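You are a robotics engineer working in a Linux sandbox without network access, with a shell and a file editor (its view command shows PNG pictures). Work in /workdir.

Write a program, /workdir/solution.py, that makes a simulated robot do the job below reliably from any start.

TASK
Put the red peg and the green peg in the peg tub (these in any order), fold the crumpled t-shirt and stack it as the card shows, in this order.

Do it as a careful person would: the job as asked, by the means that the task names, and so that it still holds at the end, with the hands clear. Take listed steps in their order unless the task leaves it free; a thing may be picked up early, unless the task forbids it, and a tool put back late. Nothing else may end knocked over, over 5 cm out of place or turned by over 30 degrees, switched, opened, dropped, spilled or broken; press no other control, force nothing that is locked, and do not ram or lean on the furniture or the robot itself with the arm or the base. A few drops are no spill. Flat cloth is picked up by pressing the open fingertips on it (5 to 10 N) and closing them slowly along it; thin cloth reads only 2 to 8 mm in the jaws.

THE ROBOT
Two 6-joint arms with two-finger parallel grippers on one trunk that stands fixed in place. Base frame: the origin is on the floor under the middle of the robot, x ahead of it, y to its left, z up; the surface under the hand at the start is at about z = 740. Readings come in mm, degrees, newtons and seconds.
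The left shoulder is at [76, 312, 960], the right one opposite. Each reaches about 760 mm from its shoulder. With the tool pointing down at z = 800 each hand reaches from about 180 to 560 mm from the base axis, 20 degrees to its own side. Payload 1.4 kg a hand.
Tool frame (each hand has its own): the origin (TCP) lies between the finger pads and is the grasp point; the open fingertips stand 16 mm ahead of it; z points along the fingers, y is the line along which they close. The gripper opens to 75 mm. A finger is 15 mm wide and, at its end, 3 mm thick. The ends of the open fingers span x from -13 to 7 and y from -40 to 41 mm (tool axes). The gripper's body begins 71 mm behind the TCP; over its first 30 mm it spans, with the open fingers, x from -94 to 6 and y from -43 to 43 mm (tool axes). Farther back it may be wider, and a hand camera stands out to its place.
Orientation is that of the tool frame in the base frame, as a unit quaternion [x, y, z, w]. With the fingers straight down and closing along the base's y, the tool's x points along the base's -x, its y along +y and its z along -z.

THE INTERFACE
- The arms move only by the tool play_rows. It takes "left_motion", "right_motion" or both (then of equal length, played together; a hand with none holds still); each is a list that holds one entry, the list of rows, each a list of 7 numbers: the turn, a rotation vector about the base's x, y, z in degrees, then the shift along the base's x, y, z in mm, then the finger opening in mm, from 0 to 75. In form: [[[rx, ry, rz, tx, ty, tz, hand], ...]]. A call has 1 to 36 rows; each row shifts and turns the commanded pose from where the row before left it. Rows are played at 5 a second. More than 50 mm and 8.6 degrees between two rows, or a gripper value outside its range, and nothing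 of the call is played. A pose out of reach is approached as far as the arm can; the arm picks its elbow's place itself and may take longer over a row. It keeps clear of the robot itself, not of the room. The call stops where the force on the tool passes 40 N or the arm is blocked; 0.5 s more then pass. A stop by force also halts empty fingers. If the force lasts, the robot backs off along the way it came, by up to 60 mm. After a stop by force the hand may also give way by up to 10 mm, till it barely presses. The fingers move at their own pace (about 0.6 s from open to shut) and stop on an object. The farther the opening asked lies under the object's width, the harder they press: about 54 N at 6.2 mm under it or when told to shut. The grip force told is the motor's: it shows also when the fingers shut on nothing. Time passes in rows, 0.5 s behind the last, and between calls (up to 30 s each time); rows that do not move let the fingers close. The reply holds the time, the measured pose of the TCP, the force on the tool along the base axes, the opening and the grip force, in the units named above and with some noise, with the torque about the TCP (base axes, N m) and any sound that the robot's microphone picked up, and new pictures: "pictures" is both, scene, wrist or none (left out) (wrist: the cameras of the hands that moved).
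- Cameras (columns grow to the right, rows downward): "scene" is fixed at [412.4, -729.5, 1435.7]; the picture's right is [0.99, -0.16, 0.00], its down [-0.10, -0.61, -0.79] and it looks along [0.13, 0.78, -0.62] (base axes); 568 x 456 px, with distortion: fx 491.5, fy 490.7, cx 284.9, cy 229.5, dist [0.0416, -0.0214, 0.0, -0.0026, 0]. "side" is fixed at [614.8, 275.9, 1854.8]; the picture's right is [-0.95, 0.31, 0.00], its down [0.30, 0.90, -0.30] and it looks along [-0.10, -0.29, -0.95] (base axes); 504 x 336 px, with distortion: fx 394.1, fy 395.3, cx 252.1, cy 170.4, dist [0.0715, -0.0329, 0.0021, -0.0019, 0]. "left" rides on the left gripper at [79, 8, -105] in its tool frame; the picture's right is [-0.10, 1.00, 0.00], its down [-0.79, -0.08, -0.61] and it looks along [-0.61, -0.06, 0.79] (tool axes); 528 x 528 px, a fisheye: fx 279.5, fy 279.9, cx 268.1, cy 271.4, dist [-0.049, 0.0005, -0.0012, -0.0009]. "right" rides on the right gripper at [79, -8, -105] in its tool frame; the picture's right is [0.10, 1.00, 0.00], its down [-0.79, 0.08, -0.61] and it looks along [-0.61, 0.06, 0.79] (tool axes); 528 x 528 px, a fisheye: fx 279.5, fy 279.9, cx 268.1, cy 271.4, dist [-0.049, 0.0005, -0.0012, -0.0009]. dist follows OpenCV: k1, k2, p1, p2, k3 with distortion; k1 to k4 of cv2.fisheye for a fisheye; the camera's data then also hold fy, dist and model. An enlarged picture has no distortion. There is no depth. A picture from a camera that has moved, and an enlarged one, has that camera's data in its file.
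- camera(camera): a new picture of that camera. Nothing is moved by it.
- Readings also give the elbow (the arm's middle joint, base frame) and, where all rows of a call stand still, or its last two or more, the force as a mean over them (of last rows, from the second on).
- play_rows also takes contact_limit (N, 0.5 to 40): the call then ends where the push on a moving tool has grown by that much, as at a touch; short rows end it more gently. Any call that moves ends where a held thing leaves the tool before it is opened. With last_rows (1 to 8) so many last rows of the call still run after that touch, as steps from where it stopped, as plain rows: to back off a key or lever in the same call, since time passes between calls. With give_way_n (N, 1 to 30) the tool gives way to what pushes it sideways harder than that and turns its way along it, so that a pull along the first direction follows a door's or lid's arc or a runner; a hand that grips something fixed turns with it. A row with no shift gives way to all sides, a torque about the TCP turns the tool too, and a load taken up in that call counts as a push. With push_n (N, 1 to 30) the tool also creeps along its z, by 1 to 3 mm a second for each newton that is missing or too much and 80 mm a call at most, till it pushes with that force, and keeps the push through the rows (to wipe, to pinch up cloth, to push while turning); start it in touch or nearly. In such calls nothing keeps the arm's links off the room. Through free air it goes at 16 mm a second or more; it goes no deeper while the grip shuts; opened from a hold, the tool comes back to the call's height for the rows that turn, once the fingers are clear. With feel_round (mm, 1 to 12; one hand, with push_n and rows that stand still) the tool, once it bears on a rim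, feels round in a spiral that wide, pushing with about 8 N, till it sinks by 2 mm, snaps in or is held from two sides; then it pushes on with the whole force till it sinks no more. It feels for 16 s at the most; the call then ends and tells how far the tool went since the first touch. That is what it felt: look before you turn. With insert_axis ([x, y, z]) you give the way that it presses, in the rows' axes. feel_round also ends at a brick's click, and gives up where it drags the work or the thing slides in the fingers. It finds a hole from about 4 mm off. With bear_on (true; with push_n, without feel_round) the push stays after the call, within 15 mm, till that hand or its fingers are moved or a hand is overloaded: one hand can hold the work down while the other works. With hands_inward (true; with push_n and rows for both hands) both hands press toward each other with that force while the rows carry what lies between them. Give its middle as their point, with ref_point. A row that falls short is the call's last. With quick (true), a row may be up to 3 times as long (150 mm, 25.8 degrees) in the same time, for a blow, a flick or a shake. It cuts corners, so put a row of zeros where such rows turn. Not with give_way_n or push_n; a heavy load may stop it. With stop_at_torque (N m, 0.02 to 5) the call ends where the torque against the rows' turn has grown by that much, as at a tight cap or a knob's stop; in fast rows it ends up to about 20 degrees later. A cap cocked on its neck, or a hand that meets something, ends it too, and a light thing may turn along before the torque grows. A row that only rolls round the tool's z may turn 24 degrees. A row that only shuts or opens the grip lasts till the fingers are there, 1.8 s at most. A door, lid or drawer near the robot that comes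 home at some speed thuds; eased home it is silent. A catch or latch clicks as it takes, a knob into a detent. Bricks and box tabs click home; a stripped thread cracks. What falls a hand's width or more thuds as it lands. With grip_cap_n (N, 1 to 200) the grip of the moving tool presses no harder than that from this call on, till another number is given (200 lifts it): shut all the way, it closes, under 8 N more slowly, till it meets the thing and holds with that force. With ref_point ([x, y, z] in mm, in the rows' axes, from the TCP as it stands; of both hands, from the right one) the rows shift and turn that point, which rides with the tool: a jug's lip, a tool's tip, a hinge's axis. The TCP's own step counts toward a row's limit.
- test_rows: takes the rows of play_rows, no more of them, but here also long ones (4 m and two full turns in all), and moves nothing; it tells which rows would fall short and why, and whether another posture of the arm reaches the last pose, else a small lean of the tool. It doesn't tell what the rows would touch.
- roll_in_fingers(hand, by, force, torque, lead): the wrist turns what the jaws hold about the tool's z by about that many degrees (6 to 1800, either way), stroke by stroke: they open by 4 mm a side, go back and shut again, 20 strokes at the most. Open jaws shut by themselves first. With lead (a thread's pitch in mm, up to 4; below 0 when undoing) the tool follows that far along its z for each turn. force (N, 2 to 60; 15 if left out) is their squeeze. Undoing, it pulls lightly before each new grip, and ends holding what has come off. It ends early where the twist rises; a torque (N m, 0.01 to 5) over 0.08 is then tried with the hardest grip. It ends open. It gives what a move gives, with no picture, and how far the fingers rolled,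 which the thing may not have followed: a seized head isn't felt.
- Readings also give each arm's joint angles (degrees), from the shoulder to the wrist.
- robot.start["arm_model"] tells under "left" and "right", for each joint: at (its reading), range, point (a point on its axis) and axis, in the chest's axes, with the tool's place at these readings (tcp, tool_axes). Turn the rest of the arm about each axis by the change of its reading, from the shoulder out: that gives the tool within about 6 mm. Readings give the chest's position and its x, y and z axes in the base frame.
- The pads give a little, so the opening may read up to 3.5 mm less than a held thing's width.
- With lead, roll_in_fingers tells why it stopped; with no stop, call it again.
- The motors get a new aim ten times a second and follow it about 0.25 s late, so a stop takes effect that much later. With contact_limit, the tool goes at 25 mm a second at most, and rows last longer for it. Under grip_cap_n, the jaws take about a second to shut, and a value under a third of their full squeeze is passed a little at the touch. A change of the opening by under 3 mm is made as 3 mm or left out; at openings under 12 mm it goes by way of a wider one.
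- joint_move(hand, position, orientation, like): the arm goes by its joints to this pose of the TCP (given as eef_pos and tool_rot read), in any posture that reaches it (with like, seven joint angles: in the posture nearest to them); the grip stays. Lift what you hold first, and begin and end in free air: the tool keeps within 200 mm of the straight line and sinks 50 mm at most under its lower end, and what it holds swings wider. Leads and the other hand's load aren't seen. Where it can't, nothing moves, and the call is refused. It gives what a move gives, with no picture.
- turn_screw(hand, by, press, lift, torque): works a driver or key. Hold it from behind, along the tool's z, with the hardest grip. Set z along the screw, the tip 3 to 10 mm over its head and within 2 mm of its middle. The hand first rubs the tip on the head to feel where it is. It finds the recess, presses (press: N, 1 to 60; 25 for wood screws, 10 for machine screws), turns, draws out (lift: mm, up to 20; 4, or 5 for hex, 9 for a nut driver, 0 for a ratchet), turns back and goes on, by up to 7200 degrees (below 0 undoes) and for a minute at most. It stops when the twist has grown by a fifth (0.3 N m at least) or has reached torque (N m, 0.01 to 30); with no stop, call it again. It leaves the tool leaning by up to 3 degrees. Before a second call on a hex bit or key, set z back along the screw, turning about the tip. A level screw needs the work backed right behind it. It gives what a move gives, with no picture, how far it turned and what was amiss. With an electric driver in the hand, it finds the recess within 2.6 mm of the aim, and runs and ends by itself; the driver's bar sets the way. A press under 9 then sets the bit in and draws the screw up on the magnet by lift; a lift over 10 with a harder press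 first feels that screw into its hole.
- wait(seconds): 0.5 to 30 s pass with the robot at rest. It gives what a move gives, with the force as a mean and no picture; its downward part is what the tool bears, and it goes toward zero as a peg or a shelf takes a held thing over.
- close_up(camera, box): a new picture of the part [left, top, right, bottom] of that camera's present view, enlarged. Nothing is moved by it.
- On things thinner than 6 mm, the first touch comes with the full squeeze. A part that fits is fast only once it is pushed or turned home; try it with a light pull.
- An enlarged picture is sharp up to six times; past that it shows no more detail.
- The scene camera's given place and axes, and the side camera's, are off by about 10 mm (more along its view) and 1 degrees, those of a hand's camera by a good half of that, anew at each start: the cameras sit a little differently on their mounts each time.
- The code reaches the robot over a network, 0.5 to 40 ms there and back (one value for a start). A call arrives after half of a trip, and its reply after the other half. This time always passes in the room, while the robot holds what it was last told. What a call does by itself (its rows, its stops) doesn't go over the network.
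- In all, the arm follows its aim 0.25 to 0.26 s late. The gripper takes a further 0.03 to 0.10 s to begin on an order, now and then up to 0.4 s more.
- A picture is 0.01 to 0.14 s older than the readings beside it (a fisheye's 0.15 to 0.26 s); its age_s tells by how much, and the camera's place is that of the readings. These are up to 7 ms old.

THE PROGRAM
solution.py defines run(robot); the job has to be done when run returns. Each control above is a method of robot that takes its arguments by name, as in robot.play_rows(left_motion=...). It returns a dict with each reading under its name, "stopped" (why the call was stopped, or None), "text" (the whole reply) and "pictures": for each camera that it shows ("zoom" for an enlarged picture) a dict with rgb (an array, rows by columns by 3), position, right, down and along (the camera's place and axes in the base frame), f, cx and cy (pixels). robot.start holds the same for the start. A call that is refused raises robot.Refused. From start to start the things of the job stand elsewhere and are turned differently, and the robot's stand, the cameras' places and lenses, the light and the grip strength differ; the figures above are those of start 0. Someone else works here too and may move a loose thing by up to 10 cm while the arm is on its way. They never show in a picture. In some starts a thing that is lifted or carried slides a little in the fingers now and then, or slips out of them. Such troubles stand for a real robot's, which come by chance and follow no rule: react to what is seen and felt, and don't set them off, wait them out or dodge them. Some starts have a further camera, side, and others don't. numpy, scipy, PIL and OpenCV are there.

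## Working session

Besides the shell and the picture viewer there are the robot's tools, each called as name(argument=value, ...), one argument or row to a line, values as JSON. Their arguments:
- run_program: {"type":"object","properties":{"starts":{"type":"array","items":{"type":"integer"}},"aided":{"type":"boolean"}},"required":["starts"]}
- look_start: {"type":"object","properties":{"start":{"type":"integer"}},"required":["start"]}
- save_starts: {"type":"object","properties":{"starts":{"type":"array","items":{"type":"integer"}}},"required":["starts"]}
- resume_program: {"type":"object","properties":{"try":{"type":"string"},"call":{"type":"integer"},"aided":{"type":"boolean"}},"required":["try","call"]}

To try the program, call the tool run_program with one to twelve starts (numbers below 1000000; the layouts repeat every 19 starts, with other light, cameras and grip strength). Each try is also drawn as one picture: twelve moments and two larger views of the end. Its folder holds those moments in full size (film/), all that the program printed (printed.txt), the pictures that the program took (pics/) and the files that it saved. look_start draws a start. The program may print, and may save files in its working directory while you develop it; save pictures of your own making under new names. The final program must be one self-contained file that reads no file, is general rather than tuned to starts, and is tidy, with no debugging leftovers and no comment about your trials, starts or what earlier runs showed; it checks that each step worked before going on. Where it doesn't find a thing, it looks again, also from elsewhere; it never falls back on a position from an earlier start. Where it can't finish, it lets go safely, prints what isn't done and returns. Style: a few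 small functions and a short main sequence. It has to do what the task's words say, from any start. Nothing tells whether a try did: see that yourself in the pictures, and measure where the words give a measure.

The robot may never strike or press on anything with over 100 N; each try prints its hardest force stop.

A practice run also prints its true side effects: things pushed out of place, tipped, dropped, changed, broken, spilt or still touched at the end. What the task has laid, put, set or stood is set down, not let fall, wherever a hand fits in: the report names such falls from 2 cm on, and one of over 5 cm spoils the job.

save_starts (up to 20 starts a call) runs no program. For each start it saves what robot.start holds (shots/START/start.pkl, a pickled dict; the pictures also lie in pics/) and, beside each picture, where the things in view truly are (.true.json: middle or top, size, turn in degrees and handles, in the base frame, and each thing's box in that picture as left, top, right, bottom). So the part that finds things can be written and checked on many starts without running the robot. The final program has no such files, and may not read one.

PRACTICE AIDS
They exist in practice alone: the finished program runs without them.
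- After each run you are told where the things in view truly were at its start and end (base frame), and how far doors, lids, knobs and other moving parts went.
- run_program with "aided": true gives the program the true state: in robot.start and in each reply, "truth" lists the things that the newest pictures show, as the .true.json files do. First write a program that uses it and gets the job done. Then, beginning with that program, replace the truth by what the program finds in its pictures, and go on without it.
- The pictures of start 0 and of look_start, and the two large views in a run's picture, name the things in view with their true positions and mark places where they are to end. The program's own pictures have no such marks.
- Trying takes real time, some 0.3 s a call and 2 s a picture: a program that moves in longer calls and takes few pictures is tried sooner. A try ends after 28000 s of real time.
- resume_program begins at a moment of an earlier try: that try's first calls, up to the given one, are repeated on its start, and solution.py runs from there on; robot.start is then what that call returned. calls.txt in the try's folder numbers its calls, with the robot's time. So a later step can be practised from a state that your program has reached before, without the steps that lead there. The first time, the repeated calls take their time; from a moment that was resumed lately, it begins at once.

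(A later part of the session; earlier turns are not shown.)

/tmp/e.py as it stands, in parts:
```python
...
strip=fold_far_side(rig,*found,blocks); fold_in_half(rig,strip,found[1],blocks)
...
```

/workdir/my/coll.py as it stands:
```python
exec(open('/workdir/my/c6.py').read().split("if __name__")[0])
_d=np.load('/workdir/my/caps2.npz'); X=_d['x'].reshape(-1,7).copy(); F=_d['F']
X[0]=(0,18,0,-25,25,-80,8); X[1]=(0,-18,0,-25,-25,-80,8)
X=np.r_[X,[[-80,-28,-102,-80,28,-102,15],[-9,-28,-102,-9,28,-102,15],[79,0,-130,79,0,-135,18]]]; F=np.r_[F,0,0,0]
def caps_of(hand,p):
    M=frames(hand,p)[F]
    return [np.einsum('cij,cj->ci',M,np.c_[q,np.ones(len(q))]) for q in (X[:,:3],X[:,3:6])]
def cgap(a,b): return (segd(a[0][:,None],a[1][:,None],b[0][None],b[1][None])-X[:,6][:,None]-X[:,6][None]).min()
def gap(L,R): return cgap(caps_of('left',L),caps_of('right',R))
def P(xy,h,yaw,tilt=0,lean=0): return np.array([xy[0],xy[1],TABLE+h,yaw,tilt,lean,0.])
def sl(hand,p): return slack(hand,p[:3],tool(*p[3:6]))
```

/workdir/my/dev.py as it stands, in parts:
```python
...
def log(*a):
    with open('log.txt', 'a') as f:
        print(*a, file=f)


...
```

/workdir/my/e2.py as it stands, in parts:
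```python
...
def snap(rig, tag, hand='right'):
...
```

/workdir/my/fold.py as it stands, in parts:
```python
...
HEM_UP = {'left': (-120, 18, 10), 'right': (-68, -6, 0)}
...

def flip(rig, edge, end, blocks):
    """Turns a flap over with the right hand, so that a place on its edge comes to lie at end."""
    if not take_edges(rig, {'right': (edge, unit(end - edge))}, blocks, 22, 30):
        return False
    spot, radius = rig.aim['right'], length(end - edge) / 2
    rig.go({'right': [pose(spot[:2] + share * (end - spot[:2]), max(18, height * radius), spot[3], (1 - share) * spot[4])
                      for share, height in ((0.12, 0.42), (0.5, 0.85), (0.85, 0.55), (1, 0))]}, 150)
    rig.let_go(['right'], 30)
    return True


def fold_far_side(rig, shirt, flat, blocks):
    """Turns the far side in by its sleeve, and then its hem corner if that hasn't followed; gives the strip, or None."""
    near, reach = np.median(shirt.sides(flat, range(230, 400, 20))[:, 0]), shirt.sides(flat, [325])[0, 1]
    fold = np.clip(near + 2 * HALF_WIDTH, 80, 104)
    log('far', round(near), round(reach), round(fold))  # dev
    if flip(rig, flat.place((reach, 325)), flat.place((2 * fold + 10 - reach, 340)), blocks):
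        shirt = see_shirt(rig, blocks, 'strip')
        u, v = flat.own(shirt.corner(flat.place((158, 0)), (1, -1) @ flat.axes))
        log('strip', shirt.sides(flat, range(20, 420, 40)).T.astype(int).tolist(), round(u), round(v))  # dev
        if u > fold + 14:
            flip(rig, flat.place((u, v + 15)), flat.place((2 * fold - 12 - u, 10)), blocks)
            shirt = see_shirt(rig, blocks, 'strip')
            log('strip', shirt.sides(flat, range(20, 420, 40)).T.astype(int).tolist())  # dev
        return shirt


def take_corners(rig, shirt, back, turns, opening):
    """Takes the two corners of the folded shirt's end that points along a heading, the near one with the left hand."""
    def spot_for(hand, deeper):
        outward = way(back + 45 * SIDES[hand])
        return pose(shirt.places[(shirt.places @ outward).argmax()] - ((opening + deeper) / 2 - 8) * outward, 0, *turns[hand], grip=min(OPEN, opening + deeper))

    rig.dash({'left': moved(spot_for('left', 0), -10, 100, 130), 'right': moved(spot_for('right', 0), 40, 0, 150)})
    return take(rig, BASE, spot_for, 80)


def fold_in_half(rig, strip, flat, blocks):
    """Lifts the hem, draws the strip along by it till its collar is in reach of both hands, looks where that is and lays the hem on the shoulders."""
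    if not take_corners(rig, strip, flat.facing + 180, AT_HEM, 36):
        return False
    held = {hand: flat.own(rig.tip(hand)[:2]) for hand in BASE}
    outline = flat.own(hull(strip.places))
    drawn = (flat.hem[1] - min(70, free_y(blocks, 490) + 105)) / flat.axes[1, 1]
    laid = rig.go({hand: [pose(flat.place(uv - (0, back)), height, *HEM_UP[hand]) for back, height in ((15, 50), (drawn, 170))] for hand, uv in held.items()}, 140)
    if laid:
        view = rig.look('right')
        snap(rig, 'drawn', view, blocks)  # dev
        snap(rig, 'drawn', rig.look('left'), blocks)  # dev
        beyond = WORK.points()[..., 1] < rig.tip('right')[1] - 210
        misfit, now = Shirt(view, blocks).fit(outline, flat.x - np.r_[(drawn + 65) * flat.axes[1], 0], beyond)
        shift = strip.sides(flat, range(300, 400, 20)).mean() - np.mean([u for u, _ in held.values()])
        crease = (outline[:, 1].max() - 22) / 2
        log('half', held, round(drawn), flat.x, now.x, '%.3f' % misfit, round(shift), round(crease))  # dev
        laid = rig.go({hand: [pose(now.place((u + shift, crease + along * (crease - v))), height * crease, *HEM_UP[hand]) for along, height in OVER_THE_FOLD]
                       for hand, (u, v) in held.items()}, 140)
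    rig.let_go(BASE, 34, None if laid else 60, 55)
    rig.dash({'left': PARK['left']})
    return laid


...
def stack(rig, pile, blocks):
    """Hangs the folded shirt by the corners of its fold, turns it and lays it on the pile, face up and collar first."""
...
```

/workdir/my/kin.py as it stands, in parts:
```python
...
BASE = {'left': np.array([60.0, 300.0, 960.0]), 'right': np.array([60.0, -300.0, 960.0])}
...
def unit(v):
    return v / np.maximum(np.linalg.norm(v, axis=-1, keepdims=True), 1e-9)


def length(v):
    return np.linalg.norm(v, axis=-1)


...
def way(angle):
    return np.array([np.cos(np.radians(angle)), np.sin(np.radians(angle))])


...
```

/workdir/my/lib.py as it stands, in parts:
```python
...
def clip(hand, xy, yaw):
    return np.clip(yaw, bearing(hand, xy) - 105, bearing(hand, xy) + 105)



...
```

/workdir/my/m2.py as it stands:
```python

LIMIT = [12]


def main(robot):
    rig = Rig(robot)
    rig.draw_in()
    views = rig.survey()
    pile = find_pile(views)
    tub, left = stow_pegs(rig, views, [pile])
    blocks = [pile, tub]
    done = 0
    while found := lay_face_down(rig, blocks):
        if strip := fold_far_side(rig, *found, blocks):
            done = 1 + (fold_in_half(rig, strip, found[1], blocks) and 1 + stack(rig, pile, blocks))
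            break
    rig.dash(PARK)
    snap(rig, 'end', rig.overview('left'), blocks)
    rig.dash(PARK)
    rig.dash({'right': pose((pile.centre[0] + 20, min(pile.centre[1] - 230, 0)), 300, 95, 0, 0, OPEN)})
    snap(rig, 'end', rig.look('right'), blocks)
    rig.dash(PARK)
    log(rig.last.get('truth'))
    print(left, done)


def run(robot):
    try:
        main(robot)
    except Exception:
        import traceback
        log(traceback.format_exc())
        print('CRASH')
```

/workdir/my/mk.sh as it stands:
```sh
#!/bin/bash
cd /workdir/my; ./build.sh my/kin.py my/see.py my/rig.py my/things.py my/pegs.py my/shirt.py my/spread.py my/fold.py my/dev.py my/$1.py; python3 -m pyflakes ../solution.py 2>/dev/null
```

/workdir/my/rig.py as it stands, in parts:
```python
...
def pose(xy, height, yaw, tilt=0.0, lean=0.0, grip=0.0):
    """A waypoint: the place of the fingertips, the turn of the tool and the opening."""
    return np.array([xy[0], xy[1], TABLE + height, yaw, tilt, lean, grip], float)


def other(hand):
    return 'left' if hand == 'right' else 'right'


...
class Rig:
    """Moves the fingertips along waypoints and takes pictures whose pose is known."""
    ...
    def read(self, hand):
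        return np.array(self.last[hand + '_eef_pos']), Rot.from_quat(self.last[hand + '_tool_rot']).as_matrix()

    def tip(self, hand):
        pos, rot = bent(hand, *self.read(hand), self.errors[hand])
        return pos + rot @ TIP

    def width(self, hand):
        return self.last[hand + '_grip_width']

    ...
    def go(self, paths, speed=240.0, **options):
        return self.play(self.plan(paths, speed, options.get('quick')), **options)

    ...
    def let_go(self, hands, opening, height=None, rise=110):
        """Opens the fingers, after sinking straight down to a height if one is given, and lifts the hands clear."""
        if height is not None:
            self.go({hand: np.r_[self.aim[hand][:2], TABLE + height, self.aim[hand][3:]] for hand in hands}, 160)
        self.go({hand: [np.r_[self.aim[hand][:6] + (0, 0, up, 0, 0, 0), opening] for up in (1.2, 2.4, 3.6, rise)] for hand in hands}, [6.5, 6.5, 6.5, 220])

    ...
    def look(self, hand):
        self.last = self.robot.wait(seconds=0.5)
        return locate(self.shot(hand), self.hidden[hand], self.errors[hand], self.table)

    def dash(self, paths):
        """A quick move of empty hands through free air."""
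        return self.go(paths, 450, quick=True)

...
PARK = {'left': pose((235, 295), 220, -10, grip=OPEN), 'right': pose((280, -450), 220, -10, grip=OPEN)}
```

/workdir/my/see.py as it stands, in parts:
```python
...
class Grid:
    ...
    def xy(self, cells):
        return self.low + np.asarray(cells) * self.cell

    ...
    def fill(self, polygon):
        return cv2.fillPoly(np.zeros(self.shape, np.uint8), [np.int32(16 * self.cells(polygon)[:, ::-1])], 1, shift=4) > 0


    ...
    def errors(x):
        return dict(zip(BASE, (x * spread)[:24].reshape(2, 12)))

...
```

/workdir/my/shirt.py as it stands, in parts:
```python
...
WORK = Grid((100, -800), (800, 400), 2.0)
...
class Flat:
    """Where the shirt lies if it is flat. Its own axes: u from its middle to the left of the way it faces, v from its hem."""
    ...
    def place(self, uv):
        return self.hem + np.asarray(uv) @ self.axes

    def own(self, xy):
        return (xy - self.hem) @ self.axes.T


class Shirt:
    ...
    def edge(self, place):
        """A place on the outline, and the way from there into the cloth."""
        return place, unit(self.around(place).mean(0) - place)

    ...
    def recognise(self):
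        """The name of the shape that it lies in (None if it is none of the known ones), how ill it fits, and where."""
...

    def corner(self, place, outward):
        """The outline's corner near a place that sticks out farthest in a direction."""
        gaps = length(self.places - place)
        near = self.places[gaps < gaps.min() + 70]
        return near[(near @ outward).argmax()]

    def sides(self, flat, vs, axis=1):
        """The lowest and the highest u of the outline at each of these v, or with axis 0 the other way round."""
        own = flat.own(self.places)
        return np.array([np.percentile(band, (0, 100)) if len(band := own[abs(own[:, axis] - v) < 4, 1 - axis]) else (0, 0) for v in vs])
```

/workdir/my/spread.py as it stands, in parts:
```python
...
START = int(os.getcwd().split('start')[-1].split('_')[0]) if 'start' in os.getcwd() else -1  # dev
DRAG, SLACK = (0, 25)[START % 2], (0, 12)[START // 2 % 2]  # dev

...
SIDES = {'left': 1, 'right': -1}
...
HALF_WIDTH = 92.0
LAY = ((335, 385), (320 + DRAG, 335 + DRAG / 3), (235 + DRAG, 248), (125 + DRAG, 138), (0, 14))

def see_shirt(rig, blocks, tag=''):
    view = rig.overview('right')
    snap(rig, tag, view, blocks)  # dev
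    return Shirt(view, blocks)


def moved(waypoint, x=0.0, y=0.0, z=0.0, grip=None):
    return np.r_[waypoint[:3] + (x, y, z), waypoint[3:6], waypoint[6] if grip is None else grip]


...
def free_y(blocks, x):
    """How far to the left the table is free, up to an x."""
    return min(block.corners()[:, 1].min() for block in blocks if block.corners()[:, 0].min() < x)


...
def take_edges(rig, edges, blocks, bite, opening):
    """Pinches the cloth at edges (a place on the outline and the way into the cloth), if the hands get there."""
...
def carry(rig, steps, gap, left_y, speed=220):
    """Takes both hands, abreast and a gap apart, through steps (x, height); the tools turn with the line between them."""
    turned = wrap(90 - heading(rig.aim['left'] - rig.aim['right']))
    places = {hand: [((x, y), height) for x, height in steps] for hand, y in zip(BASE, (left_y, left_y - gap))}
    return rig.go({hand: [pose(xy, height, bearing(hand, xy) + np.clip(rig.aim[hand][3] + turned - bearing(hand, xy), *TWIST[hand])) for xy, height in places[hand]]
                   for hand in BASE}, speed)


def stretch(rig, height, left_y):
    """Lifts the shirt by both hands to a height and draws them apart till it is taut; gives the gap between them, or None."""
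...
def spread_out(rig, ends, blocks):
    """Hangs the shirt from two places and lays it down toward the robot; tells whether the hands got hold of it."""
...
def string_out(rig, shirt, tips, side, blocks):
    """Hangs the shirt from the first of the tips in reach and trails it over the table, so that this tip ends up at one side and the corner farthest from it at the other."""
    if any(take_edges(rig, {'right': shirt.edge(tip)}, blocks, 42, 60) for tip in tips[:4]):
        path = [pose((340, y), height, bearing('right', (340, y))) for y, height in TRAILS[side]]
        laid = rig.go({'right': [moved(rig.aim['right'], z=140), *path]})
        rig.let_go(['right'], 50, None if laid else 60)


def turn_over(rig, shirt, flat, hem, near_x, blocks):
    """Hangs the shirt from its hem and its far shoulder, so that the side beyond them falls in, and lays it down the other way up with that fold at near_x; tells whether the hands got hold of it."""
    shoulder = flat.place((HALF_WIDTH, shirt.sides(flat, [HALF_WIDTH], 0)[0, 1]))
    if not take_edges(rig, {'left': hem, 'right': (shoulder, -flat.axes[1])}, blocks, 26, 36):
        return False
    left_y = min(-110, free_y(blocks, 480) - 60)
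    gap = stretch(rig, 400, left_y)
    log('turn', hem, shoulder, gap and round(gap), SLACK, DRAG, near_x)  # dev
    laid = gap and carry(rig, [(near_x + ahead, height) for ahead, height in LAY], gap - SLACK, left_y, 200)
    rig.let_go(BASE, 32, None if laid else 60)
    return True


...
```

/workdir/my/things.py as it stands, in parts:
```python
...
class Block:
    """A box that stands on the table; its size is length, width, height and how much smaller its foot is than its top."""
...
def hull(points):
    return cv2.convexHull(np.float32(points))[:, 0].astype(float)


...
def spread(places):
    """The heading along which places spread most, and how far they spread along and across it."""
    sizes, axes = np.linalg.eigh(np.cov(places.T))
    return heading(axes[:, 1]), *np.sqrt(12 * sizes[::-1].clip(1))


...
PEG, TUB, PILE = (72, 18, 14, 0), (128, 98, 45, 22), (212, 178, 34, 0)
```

View /workdir/my/a.png

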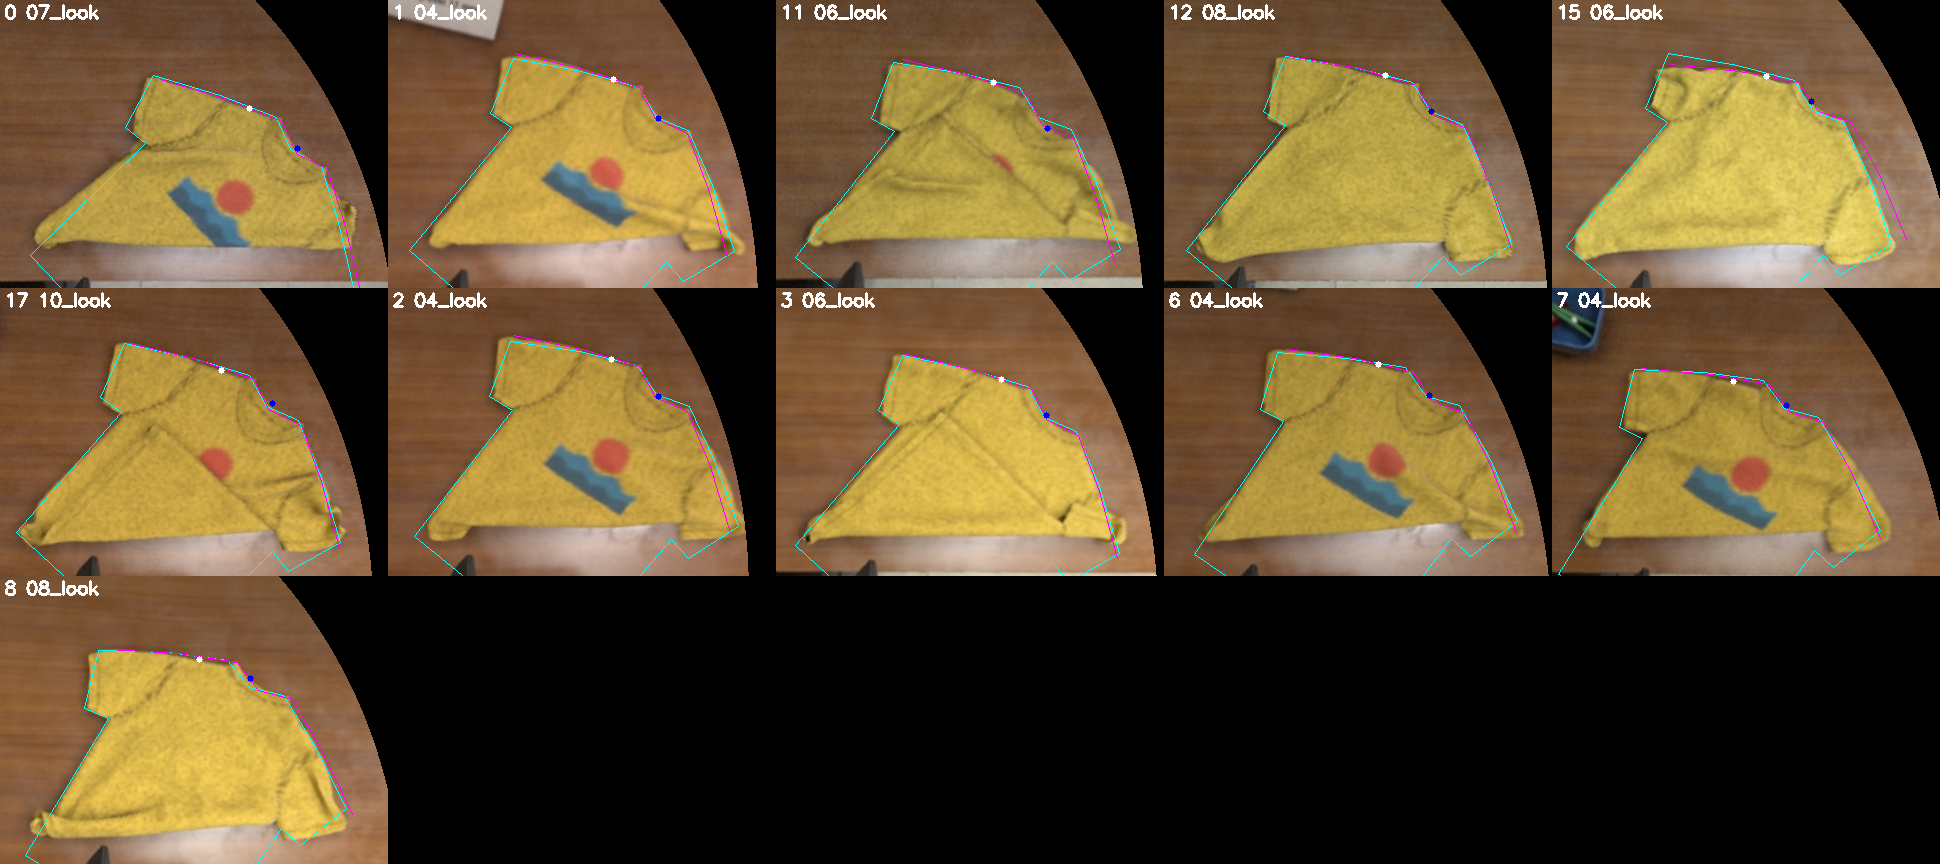

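```bash
cd /workdir; cp my/fold.py my/old/fold_036.py; cp my/spread.py my/old/spread_036.py; python3 - <<'E'
import re
def sub(f,a,b):
    s=open(f).read(); assert s.count(a)==1,(f,a); open(f,'w').write(s.replace(a,b))
sub('my/rig.py',"self.hidden[hand], self.errors[hand], self.table)\n\n    def dash","self.hidden[hand] & (self.width(hand) > 60), self.errors[hand], self.table)\n\n    def dash")
s=open('my/spread.py').read()
s=s.replace("DRAG, SLACK = (0, 25)[START % 2], (0, 12)[START // 2 % 2]  # dev","IN_HOLD = START not in (0, 2, 6, 11, 17)  # dev")
s=s.replace("LAY = ((335, 385), (320 + DRAG, 335 + DRAG / 3), (235 + DRAG, 248), (125 + DRAG, 138), (0, 14))",
"LAY = ((597, 385), (592, 339), (509, 248), (399, 138), (262, 14))\nTURN_IN = ((12, -4, 22), (45, -10, 36), (82, -14, 22), (100, -15, 4))")
a=s.index('def turn_over')
s=s[:a]+'''def turn_over(rig, shirt, flat, hem, blocks):
    """Hangs the shirt from a hem corner and the shoulder of the same side, so that this side falls in, and lays it down the other way up; tells whether the hands got hold of it."""
    shoulder = flat.place((HALF_WIDTH + 18, shirt.sides(flat, [HALF_WIDTH + 18], 0)[0, 1]))
    if not take_edges(rig, {'left': hem, 'right': (shoulder, -flat.axes[1])}, blocks, 26, 36):
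        return False
    left_y = min(-110, free_y(blocks, 480) - 60)
    gap = stretch(rig, 400, left_y)
    log('turn', hem, shoulder, gap and round(gap), IN_HOLD)  # dev
    laid = gap and carry(rig, LAY, gap - 12, left_y, 200) and (not IN_HOLD or rig.go({'left': [moved(rig.aim['left'], *step) for step in TURN_IN]}, 140))
    rig.let_go(BASE, 32, None if laid else 60)
    return True


def ready_to_fold(shirt, flat):
    """Whether the shirt lies smooth and face down, with its near shoulder turned in at the right place."""
    near, far = shirt.sides(flat, range(300, 400, 20))[:, 0], shirt.sides(flat, range(30, 220, 30))[:, 1]
    log('near', shirt.sides(flat, range(20, 420, 40)).T.astype(int).tolist(), shirt.sides(flat, range(-90, 150, 20), 0).T.astype(int).tolist())  # dev
    return not shirt.shows_print and np.all(abs(near + HALF_WIDTH) < 28) and np.all(abs(far - 160) < 16)


def lay_face_down(rig, blocks):
    """Spreads the shirt by its ends till it lies face down with its near side in; gives it and where it lies, or None."""
    trailing = None
    for count in range(LIMIT[0]):
        LIMIT[0] -= 1  # dev
        shirt = see_shirt(rig, blocks, 'look')
        shape, misfit, flat = shirt.recognise()
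        ends = {hand: shirt.edge(shirt.tips(way(90 * side))[0]) for hand, side in SIDES.items()}
        if shape == 'flat' and ready_to_fold(shirt, flat):
            return shirt, flat
        if (turn_over(rig, shirt, flat, ends['left'], blocks) if shape == 'diagonal' else
                trailing and length(ends['left'][0] - ends['right'][0]) > 420 and spread_out(rig, ends, blocks)):
            trailing = None
            continue
        tips, side = shirt.tips(way(90 * SIDES[trailing] if trailing else -50 - 7 * (count % 3))), 'right'
        if shape in ('flat', 'yokeless', 'mirrored'):
            hem = 1 if shirt.shows_print and shape != 'mirrored' else -1
            tips, side = [shirt.hem_corner(flat, hem), *tips], 'left'
        elif not trailing and shirt.area < 60000:
            tips, side = shirt.tips(way(-90)), 'left'
        string_out(rig, shirt, tips, side, blocks)
        trailing = other(side)
'''
open('my/spread.py','w').write(s)
s=open('my/shirt.py').read()
a=s.index('    def corner'); b=s.index('    def sides')
s=s[:a]+'''    def hem_corner(self, flat, side):
        """The outline's corner at the hem, on the side of high (1) or low (-1) u."""
        gaps = length(self.places - flat.place((158 * side, 0)))
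        near = self.places[gaps < gaps.min() + 70]
        return near[(flat.own(near) @ (side, -1)).argmax()]

'''+s[b:]
open('my/shirt.py','w').write(s)
s=open('my/fold.py').read()
a=s.index('def flip'); b=s.index('def take_corners')
s=s[:a]+'''def flip(rig, hand, edge, end, blocks):
    """Turns a flap over, so that a place on its edge comes to lie at end."""
    if take_edges(rig, {hand: (edge, unit(end - edge))}, blocks, 22, 30):
        spot, radius = rig.aim[hand], length(end - edge) / 2
        rig.go({hand: [pose(spot[:2] + share * (end - spot[:2]), max(18, height * radius), spot[3], (1 - share) * spot[4])
                       for share, height in ((0.12, 0.42), (0.5, 0.85), (0.85, 0.55), (1, 0))]}, 150)
        rig.let_go([hand], 30)


def fold_sides(rig, shirt, flat, blocks):
    """Turns the far side in by its sleeve, and then the hem's corners that haven't followed; gives the strip."""
    near, reach = np.median(shirt.sides(flat, range(300, 400, 20))[:, 0]), shirt.sides(flat, [325])[0, 1]
    folds = {'left': near, 'right': np.clip(near + 2 * HALF_WIDTH, 80, 104)}
    log('far', folds, round(reach))  # dev
    flip(rig, 'right', flat.place((reach, 325)), flat.place((2 * folds['right'] + 10 - reach, 340)), blocks)
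    shirt = see_shirt(rig, blocks, 'strip')
    for hand in ('right', 'left'):
        side = -SIDES[hand]
        u, v = flat.own(shirt.hem_corner(flat, side))
        log('strip', shirt.sides(flat, range(20, 420, 40)).T.astype(int).tolist(), hand, round(u), round(v))  # dev
        if side * (u - folds[hand]) > 14:
            rig.dash({other(hand): PARK[other(hand)]})
            flip(rig, hand, flat.place((u, v + 15)), flat.place((2 * folds[hand] - 10 * side - u, 10)), blocks)
            shirt = see_shirt(rig, blocks, 'strip')
    log('strip', shirt.sides(flat, range(20, 420, 40)).T.astype(int).tolist())  # dev
    return shirt


'''+s[b:]
a=s.index('    held = {hand: flat.own'); b=s.index('    if laid:')
s=s[:a]+'''    held = {hand: flat.own(rig.tip(hand)[:2]) for hand in BASE}
    outline, middle = flat.own(hull(strip.places)), np.mean(list(held.values()), 0)
    drawn = np.array([395, min(70, free_y(blocks, 490) + 105)]) - flat.place(middle)
    laid = rig.go({hand: [pose(flat.place(uv) + share * drawn, height, *HEM_UP[hand]) for share, height in ((0.1, 50), (1, 170))] for hand, uv in held.items()}, 140)
'''+s[b:]
s=s.replace("        snap(rig, 'drawn', rig.look('left'), blocks)  # dev\n","")
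s=s.replace("flat.x - np.r_[(drawn + 65) * flat.axes[1], 0]","flat.x + np.r_[drawn - 65 * flat.axes[1], 0]")
s=s.replace("- np.mean([u for u, _ in held.values()])","- middle[0]").replace("held, round(drawn), flat.x","held, drawn, flat.x")
open('my/fold.py','w').write(s)
sub('my/m2.py',"fold_far_side","fold_sides"); sub('my/m2.py',"LIMIT = [12]","LIMIT = [13]")
E
cat /tmp/e.py; echo ----; cat /tmp/e2.py; cat my/mk.sh
```

```text
blocks=[Block((336,64),0,PILE),Block((606,-23),0,TUB)]
found=lay_face_down(rig,blocks)
strip=fold_far_side(rig,*found,blocks); fold_in_half(rig,strip,found[1],blocks)
f=files[0]
for c,fa in (((280,123),3),((283,70),-8),((335,381),3)):
    files[:]=[f]; pile=Block(c,fa,PILE); stack(rig,pile,blocks); rig.dash(PARK)
----
class Fake(Shirt):
    def __init__(s,poly,blocks=None):
        s.mask=WORK.fill(poly); s.evidence=np.where(s.mask,1,-1); s.places=WORK.xy(np.argwhere(s.mask)); s.area=len(s.places)*4; s.shows_print=False
Shirt=Fake; Rig.look=lambda s,h: POLY[0]; POLY=[None]
for x,fa,hw in ((350,-90,80),(350,-84,80),(350,-96,80),(335,-90,70),(370,-90,90)):
    log('case',x,fa,hw)
    blocks=[Block((336,64),0,PILE),Block((606,-23),0,TUB)]
    flat=Flat(np.r_[x,-315,fa]); o=np.array([(hw,0),(94,210),(94,418),(53,438),(-53,438),(-94,418),(-94,210),(-hw,0)])
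    POLY[0]=flat.place(o-(0,235)); fold_in_half(rig,Fake(flat.place(o)),flat,blocks)
    POLY[0]=flat.place(np.array([(94,210),(94,418),(53,438),(-53,438),(-94,418),(-94,210)])-(0,235))
    stack(rig,Block((283,70),-8,PILE),blocks); rig.dash(PARK)
#!/bin/bash
cd /workdir/my; ./build.sh my/kin.py my/see.py my/rig.py my/things.py my/pegs.py my/shirt.py my/spread.py my/fold.py my/dev.py my/$1.py; python3 -m pyflakes ../solution.py 2>/dev/null
```

```bash
cd /workdir; sed -i 's/min(70, free_y(blocks, 490) + 105)/min(62, free_y(blocks, 490) + 97)/' my/fold.py; my/mk.sh m2; cat > /tmp/e2.py <<'E'
class Fake(Shirt):
    def __init__(s,poly,blocks=None):
        s.mask=WORK.fill(poly); s.evidence=np.where(s.mask,1,-1); s.places=WORK.xy(np.argwhere(s.mask)); s.area=len(s.places)*4; s.shows_print=False
Shirt=Fake; Rig.look=lambda s,h: POLY[0]; POLY=[None]
for x,fa,hw in ((345,-97,85),(335,-90,80),(350,-103,85)):
    log('case',x,fa,hw)
    blocks=[Block((336,64),0,PILE),Block((606,-23),0,TUB)]
    flat=Flat(np.r_[x,-325,fa]); o=np.array([(hw,0),(94,210),(94,418),(53,438),(-53,438),(-94,418),(-94,210),(-hw,0)])
    POLY[0]=flat.place(np.array([(130,0),(94,210),(94,418),(53,438),(-53,438),(-94,418),(-94,210),(-135,0)]))
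    fold_sides(rig,Fake(flat.place(np.array([(158,0),(164,256),(235,340),(53,438),(-53,438),(-94,418),(-94,210),(-135,0)]))),flat,blocks)
    f2=Flat(np.r_[370,-85,-95])
    POLY[0]=f2.place(o); fold_in_half(rig,Fake(flat.place(o)),flat,blocks)
    POLY[0]=f2.place(np.array([(94,210),(94,418),(53,438),(-53,438),(-94,418),(-94,210)]))
    stack(rig,Block((283,70),-8,PILE),blocks); rig.dash(PARK)
E
python3 my/mock.py "$(cat /tmp/e2.py)" 2>&1 | tail; grep -E 'SLACK|GAP|case|pinch|half|strip' /tmp/mock_start16/log.txt | cut -c1-220 | head -50
python3 my/mock.py "blocks=[Block((336,64),0,PILE),Block((606,-23),0,TUB)]; LIMIT[0]=4
print(lay_face_down(rig,blocks))" runs/036_start8/k04* runs/036_start8/k08* runs/036_start8/k09* runs/036_start8/k10* 2>&1 | tail -3;  grep -E 'SLACK|GAP|fit|pinch|turn' /tmp/mock_start16/log.txt | cut -c1-220 | head -30
```

```text
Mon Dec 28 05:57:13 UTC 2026
case 345 -97 85
pinch {'right': array([ 547.3, -461.1,  740. ,  -98.3,    0. ,    0. ,   30. ])}
strip [[-130, -123, -116, -107, -100, -95, -94, -95, -94, -95], [127, 120, 113, 106, 99, 94, 93, 94, 94, 94]] right 130 1
pinch {'right': array([ 491.3, -141.6,  740. ,   80.2,    0. ,    0. ,   30. ])}
strip [[-130, -123, -116, -107, -100, -95, -94, -95, -94, -95], [127, 120, 113, 106, 99, 94, 93, 94, 94, 94]] left -134 1
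pinch {'left': array([ 243.2, -111.3,  740. ,  -86. ,    0. ,    0. ,   30. ])}
strip [[-130, -123, -116, -107, -100, -95, -94, -95, -94, -95], [127, 120, 113, 106, 99, 94, 93, 94, 94, 94]]
pinch {'left': array([ 292.2, -109.9,  740. , -115. ,   12. ,    0. ,   36. ]), 'right': array([ 448.1, -128.2,  740. ,  -68. ,   -6. ,    0. ,   36. ])}
half {'left': array([-78.6,   8. ]), 'right': array([78.3,  7. ])} [ 24.9 181. ] [ 345 -325  -97] [370.9 -84.3 -95.1] 0.011 0 208
pinch {'left': array([288.7, -84.7, 740. ,  48. ,   8. ,  -6. ,  52. ]), 'right': array([ 451.3, -100.7,  740. ,  110. ,   24. ,    0. ,   52. ])}
case 335 -90 80
pinch {'right': array([ 553. , -435.4,  740. ,  -95.4,    0. ,    0. ,   30. ])}
strip [[-131, -123, -115, -107, -99, -93, -93, -93, -93, -93], [129, 121, 115, 107, 101, 95, 95, 95, 95, 95]] right 131 0
pinch {'right': array([ 459. , -124.6,  740. ,   83.7,    0. ,    0. ,   30. ])}
strip [[-131, -123, -115, -107, -99, -93, -93, -93, -93, -93], [129, 121, 115, 107, 101, 95, 95, 95, 95, 95]] left -135 0
pinch {'left': array([ 207. , -124.6,  740. , -160.9,   40. ,    0. ,   30. ])}
strip [[-131, -123, -115, -107, -99, -93, -93, -93, -93, -93], [129, 121, 115, 107, 101, 95, 95, 95, 95, 95]]
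pinch {'left': array([ 263.1, -117.1,  740. , -115. ,   12. ,    0. ,   36. ]), 'right': array([ 408.9, -117.1,  740. ,  -68. ,   -6. ,    0. ,   36. ])}
half {'left': array([-71.9,   7.1]), 'right': array([74.,  7.])} [ 59.  179.1] [ 335 -325  -90] [369.7 -84.4 -95.4] 0.004 0 208
pinch {'left': array([288.7, -84.7, 740. ,  48. ,   8. ,  -6. ,  52. ]), 'right': array([ 451.3, -100.7,  740. ,  110. ,   24. ,    0. ,   52. ])}
case 350 -103 85
pinch {'right': array([ 535.9, -481.2,  740. , -100.8,    0. ,    0. ,   30. ])}
strip [[-132, -124, -115, -108, -100, -94, -94, -94, -95, -95], [127, 121, 113, 106, 99, 94, 94, 94, 94, 94]] right 131 -1
pinch {'right': array([ 515.9, -156.7,  740. ,   67.4,    0. ,    0. ,   30. ])}
strip [[-132, -124, -115, -108, -100, -94, -94, -94, -95, -95], [127, 121, 113, 106, 99, 94, 94, 94, 94, 94]] left -136 1
pinch {'left': array([ 269.5, -101.7,  740. ,  -92.5,    0. ,    0. ,   30. ])}
strip [[-132, -124, -115, -108, -100, -94, -94, -94, -95, -95], [127, 121, 113, 106, 99, 94, 94, 94, 94, 94]]
pinch {'left': array([ 321.3, -104.5,  740. , -115. ,   12. ,    0. ,   36. ]), 'right': array([ 473.5, -139.3,  740. ,  -68. ,   -6. ,    0. ,   36. ])}
half {'left': array([-77.6,   6.6]), 'right': array([78.5,  6.2])} [ -2.4 183.9] [ 350 -325 -103] [374.9 -84.6 -96.5] 0.016 -1 208
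pinch {'left': array([288.7, -84.7, 740. ,  48. ,   8. ,  -6. ,  52. ]), 'right': array([ 451.3, -100.7,  740. ,  110. ,   24. ,    0. ,   52. ])}
(<__main__.Shirt object at 0x7f4b9b1f7950>, <__main__.Flat object at 0x7f4b9b1d7850>)
fit yokeless [ 327.9 -409.   179.1] 0.037 False 108284.0
pinch {'right': array([ 536.3, -267. ,  740. ,  -46. ,    0. ,    0. ,   60. ])}
fit diagonal [ 288.1 -390.1  -32.4] 0.032 False 104120.0
pinch {'left': array([ 239.8, -155.8,  740. ,   11.5,  -10. ,    0. ,   36. ]), 'right': array([ 503.3, -396.6,  740. ,   57.7,    0. ,    0. ,   36. ])}
turn (array([ 238., -148.]), array([ 0.2, -1. ])) [ 510.  -400.8] 487 True
fit flat [ 322.5 -328.2  -91.6] 0.018 True 117108.0
pinch {'right': array([ 471. , -129.9,  740. ,  -47.5,    0. ,    0. ,   60. ])}
fit flat [ 321.1 -302.   -90.4] 0.020 False 106492.0
```

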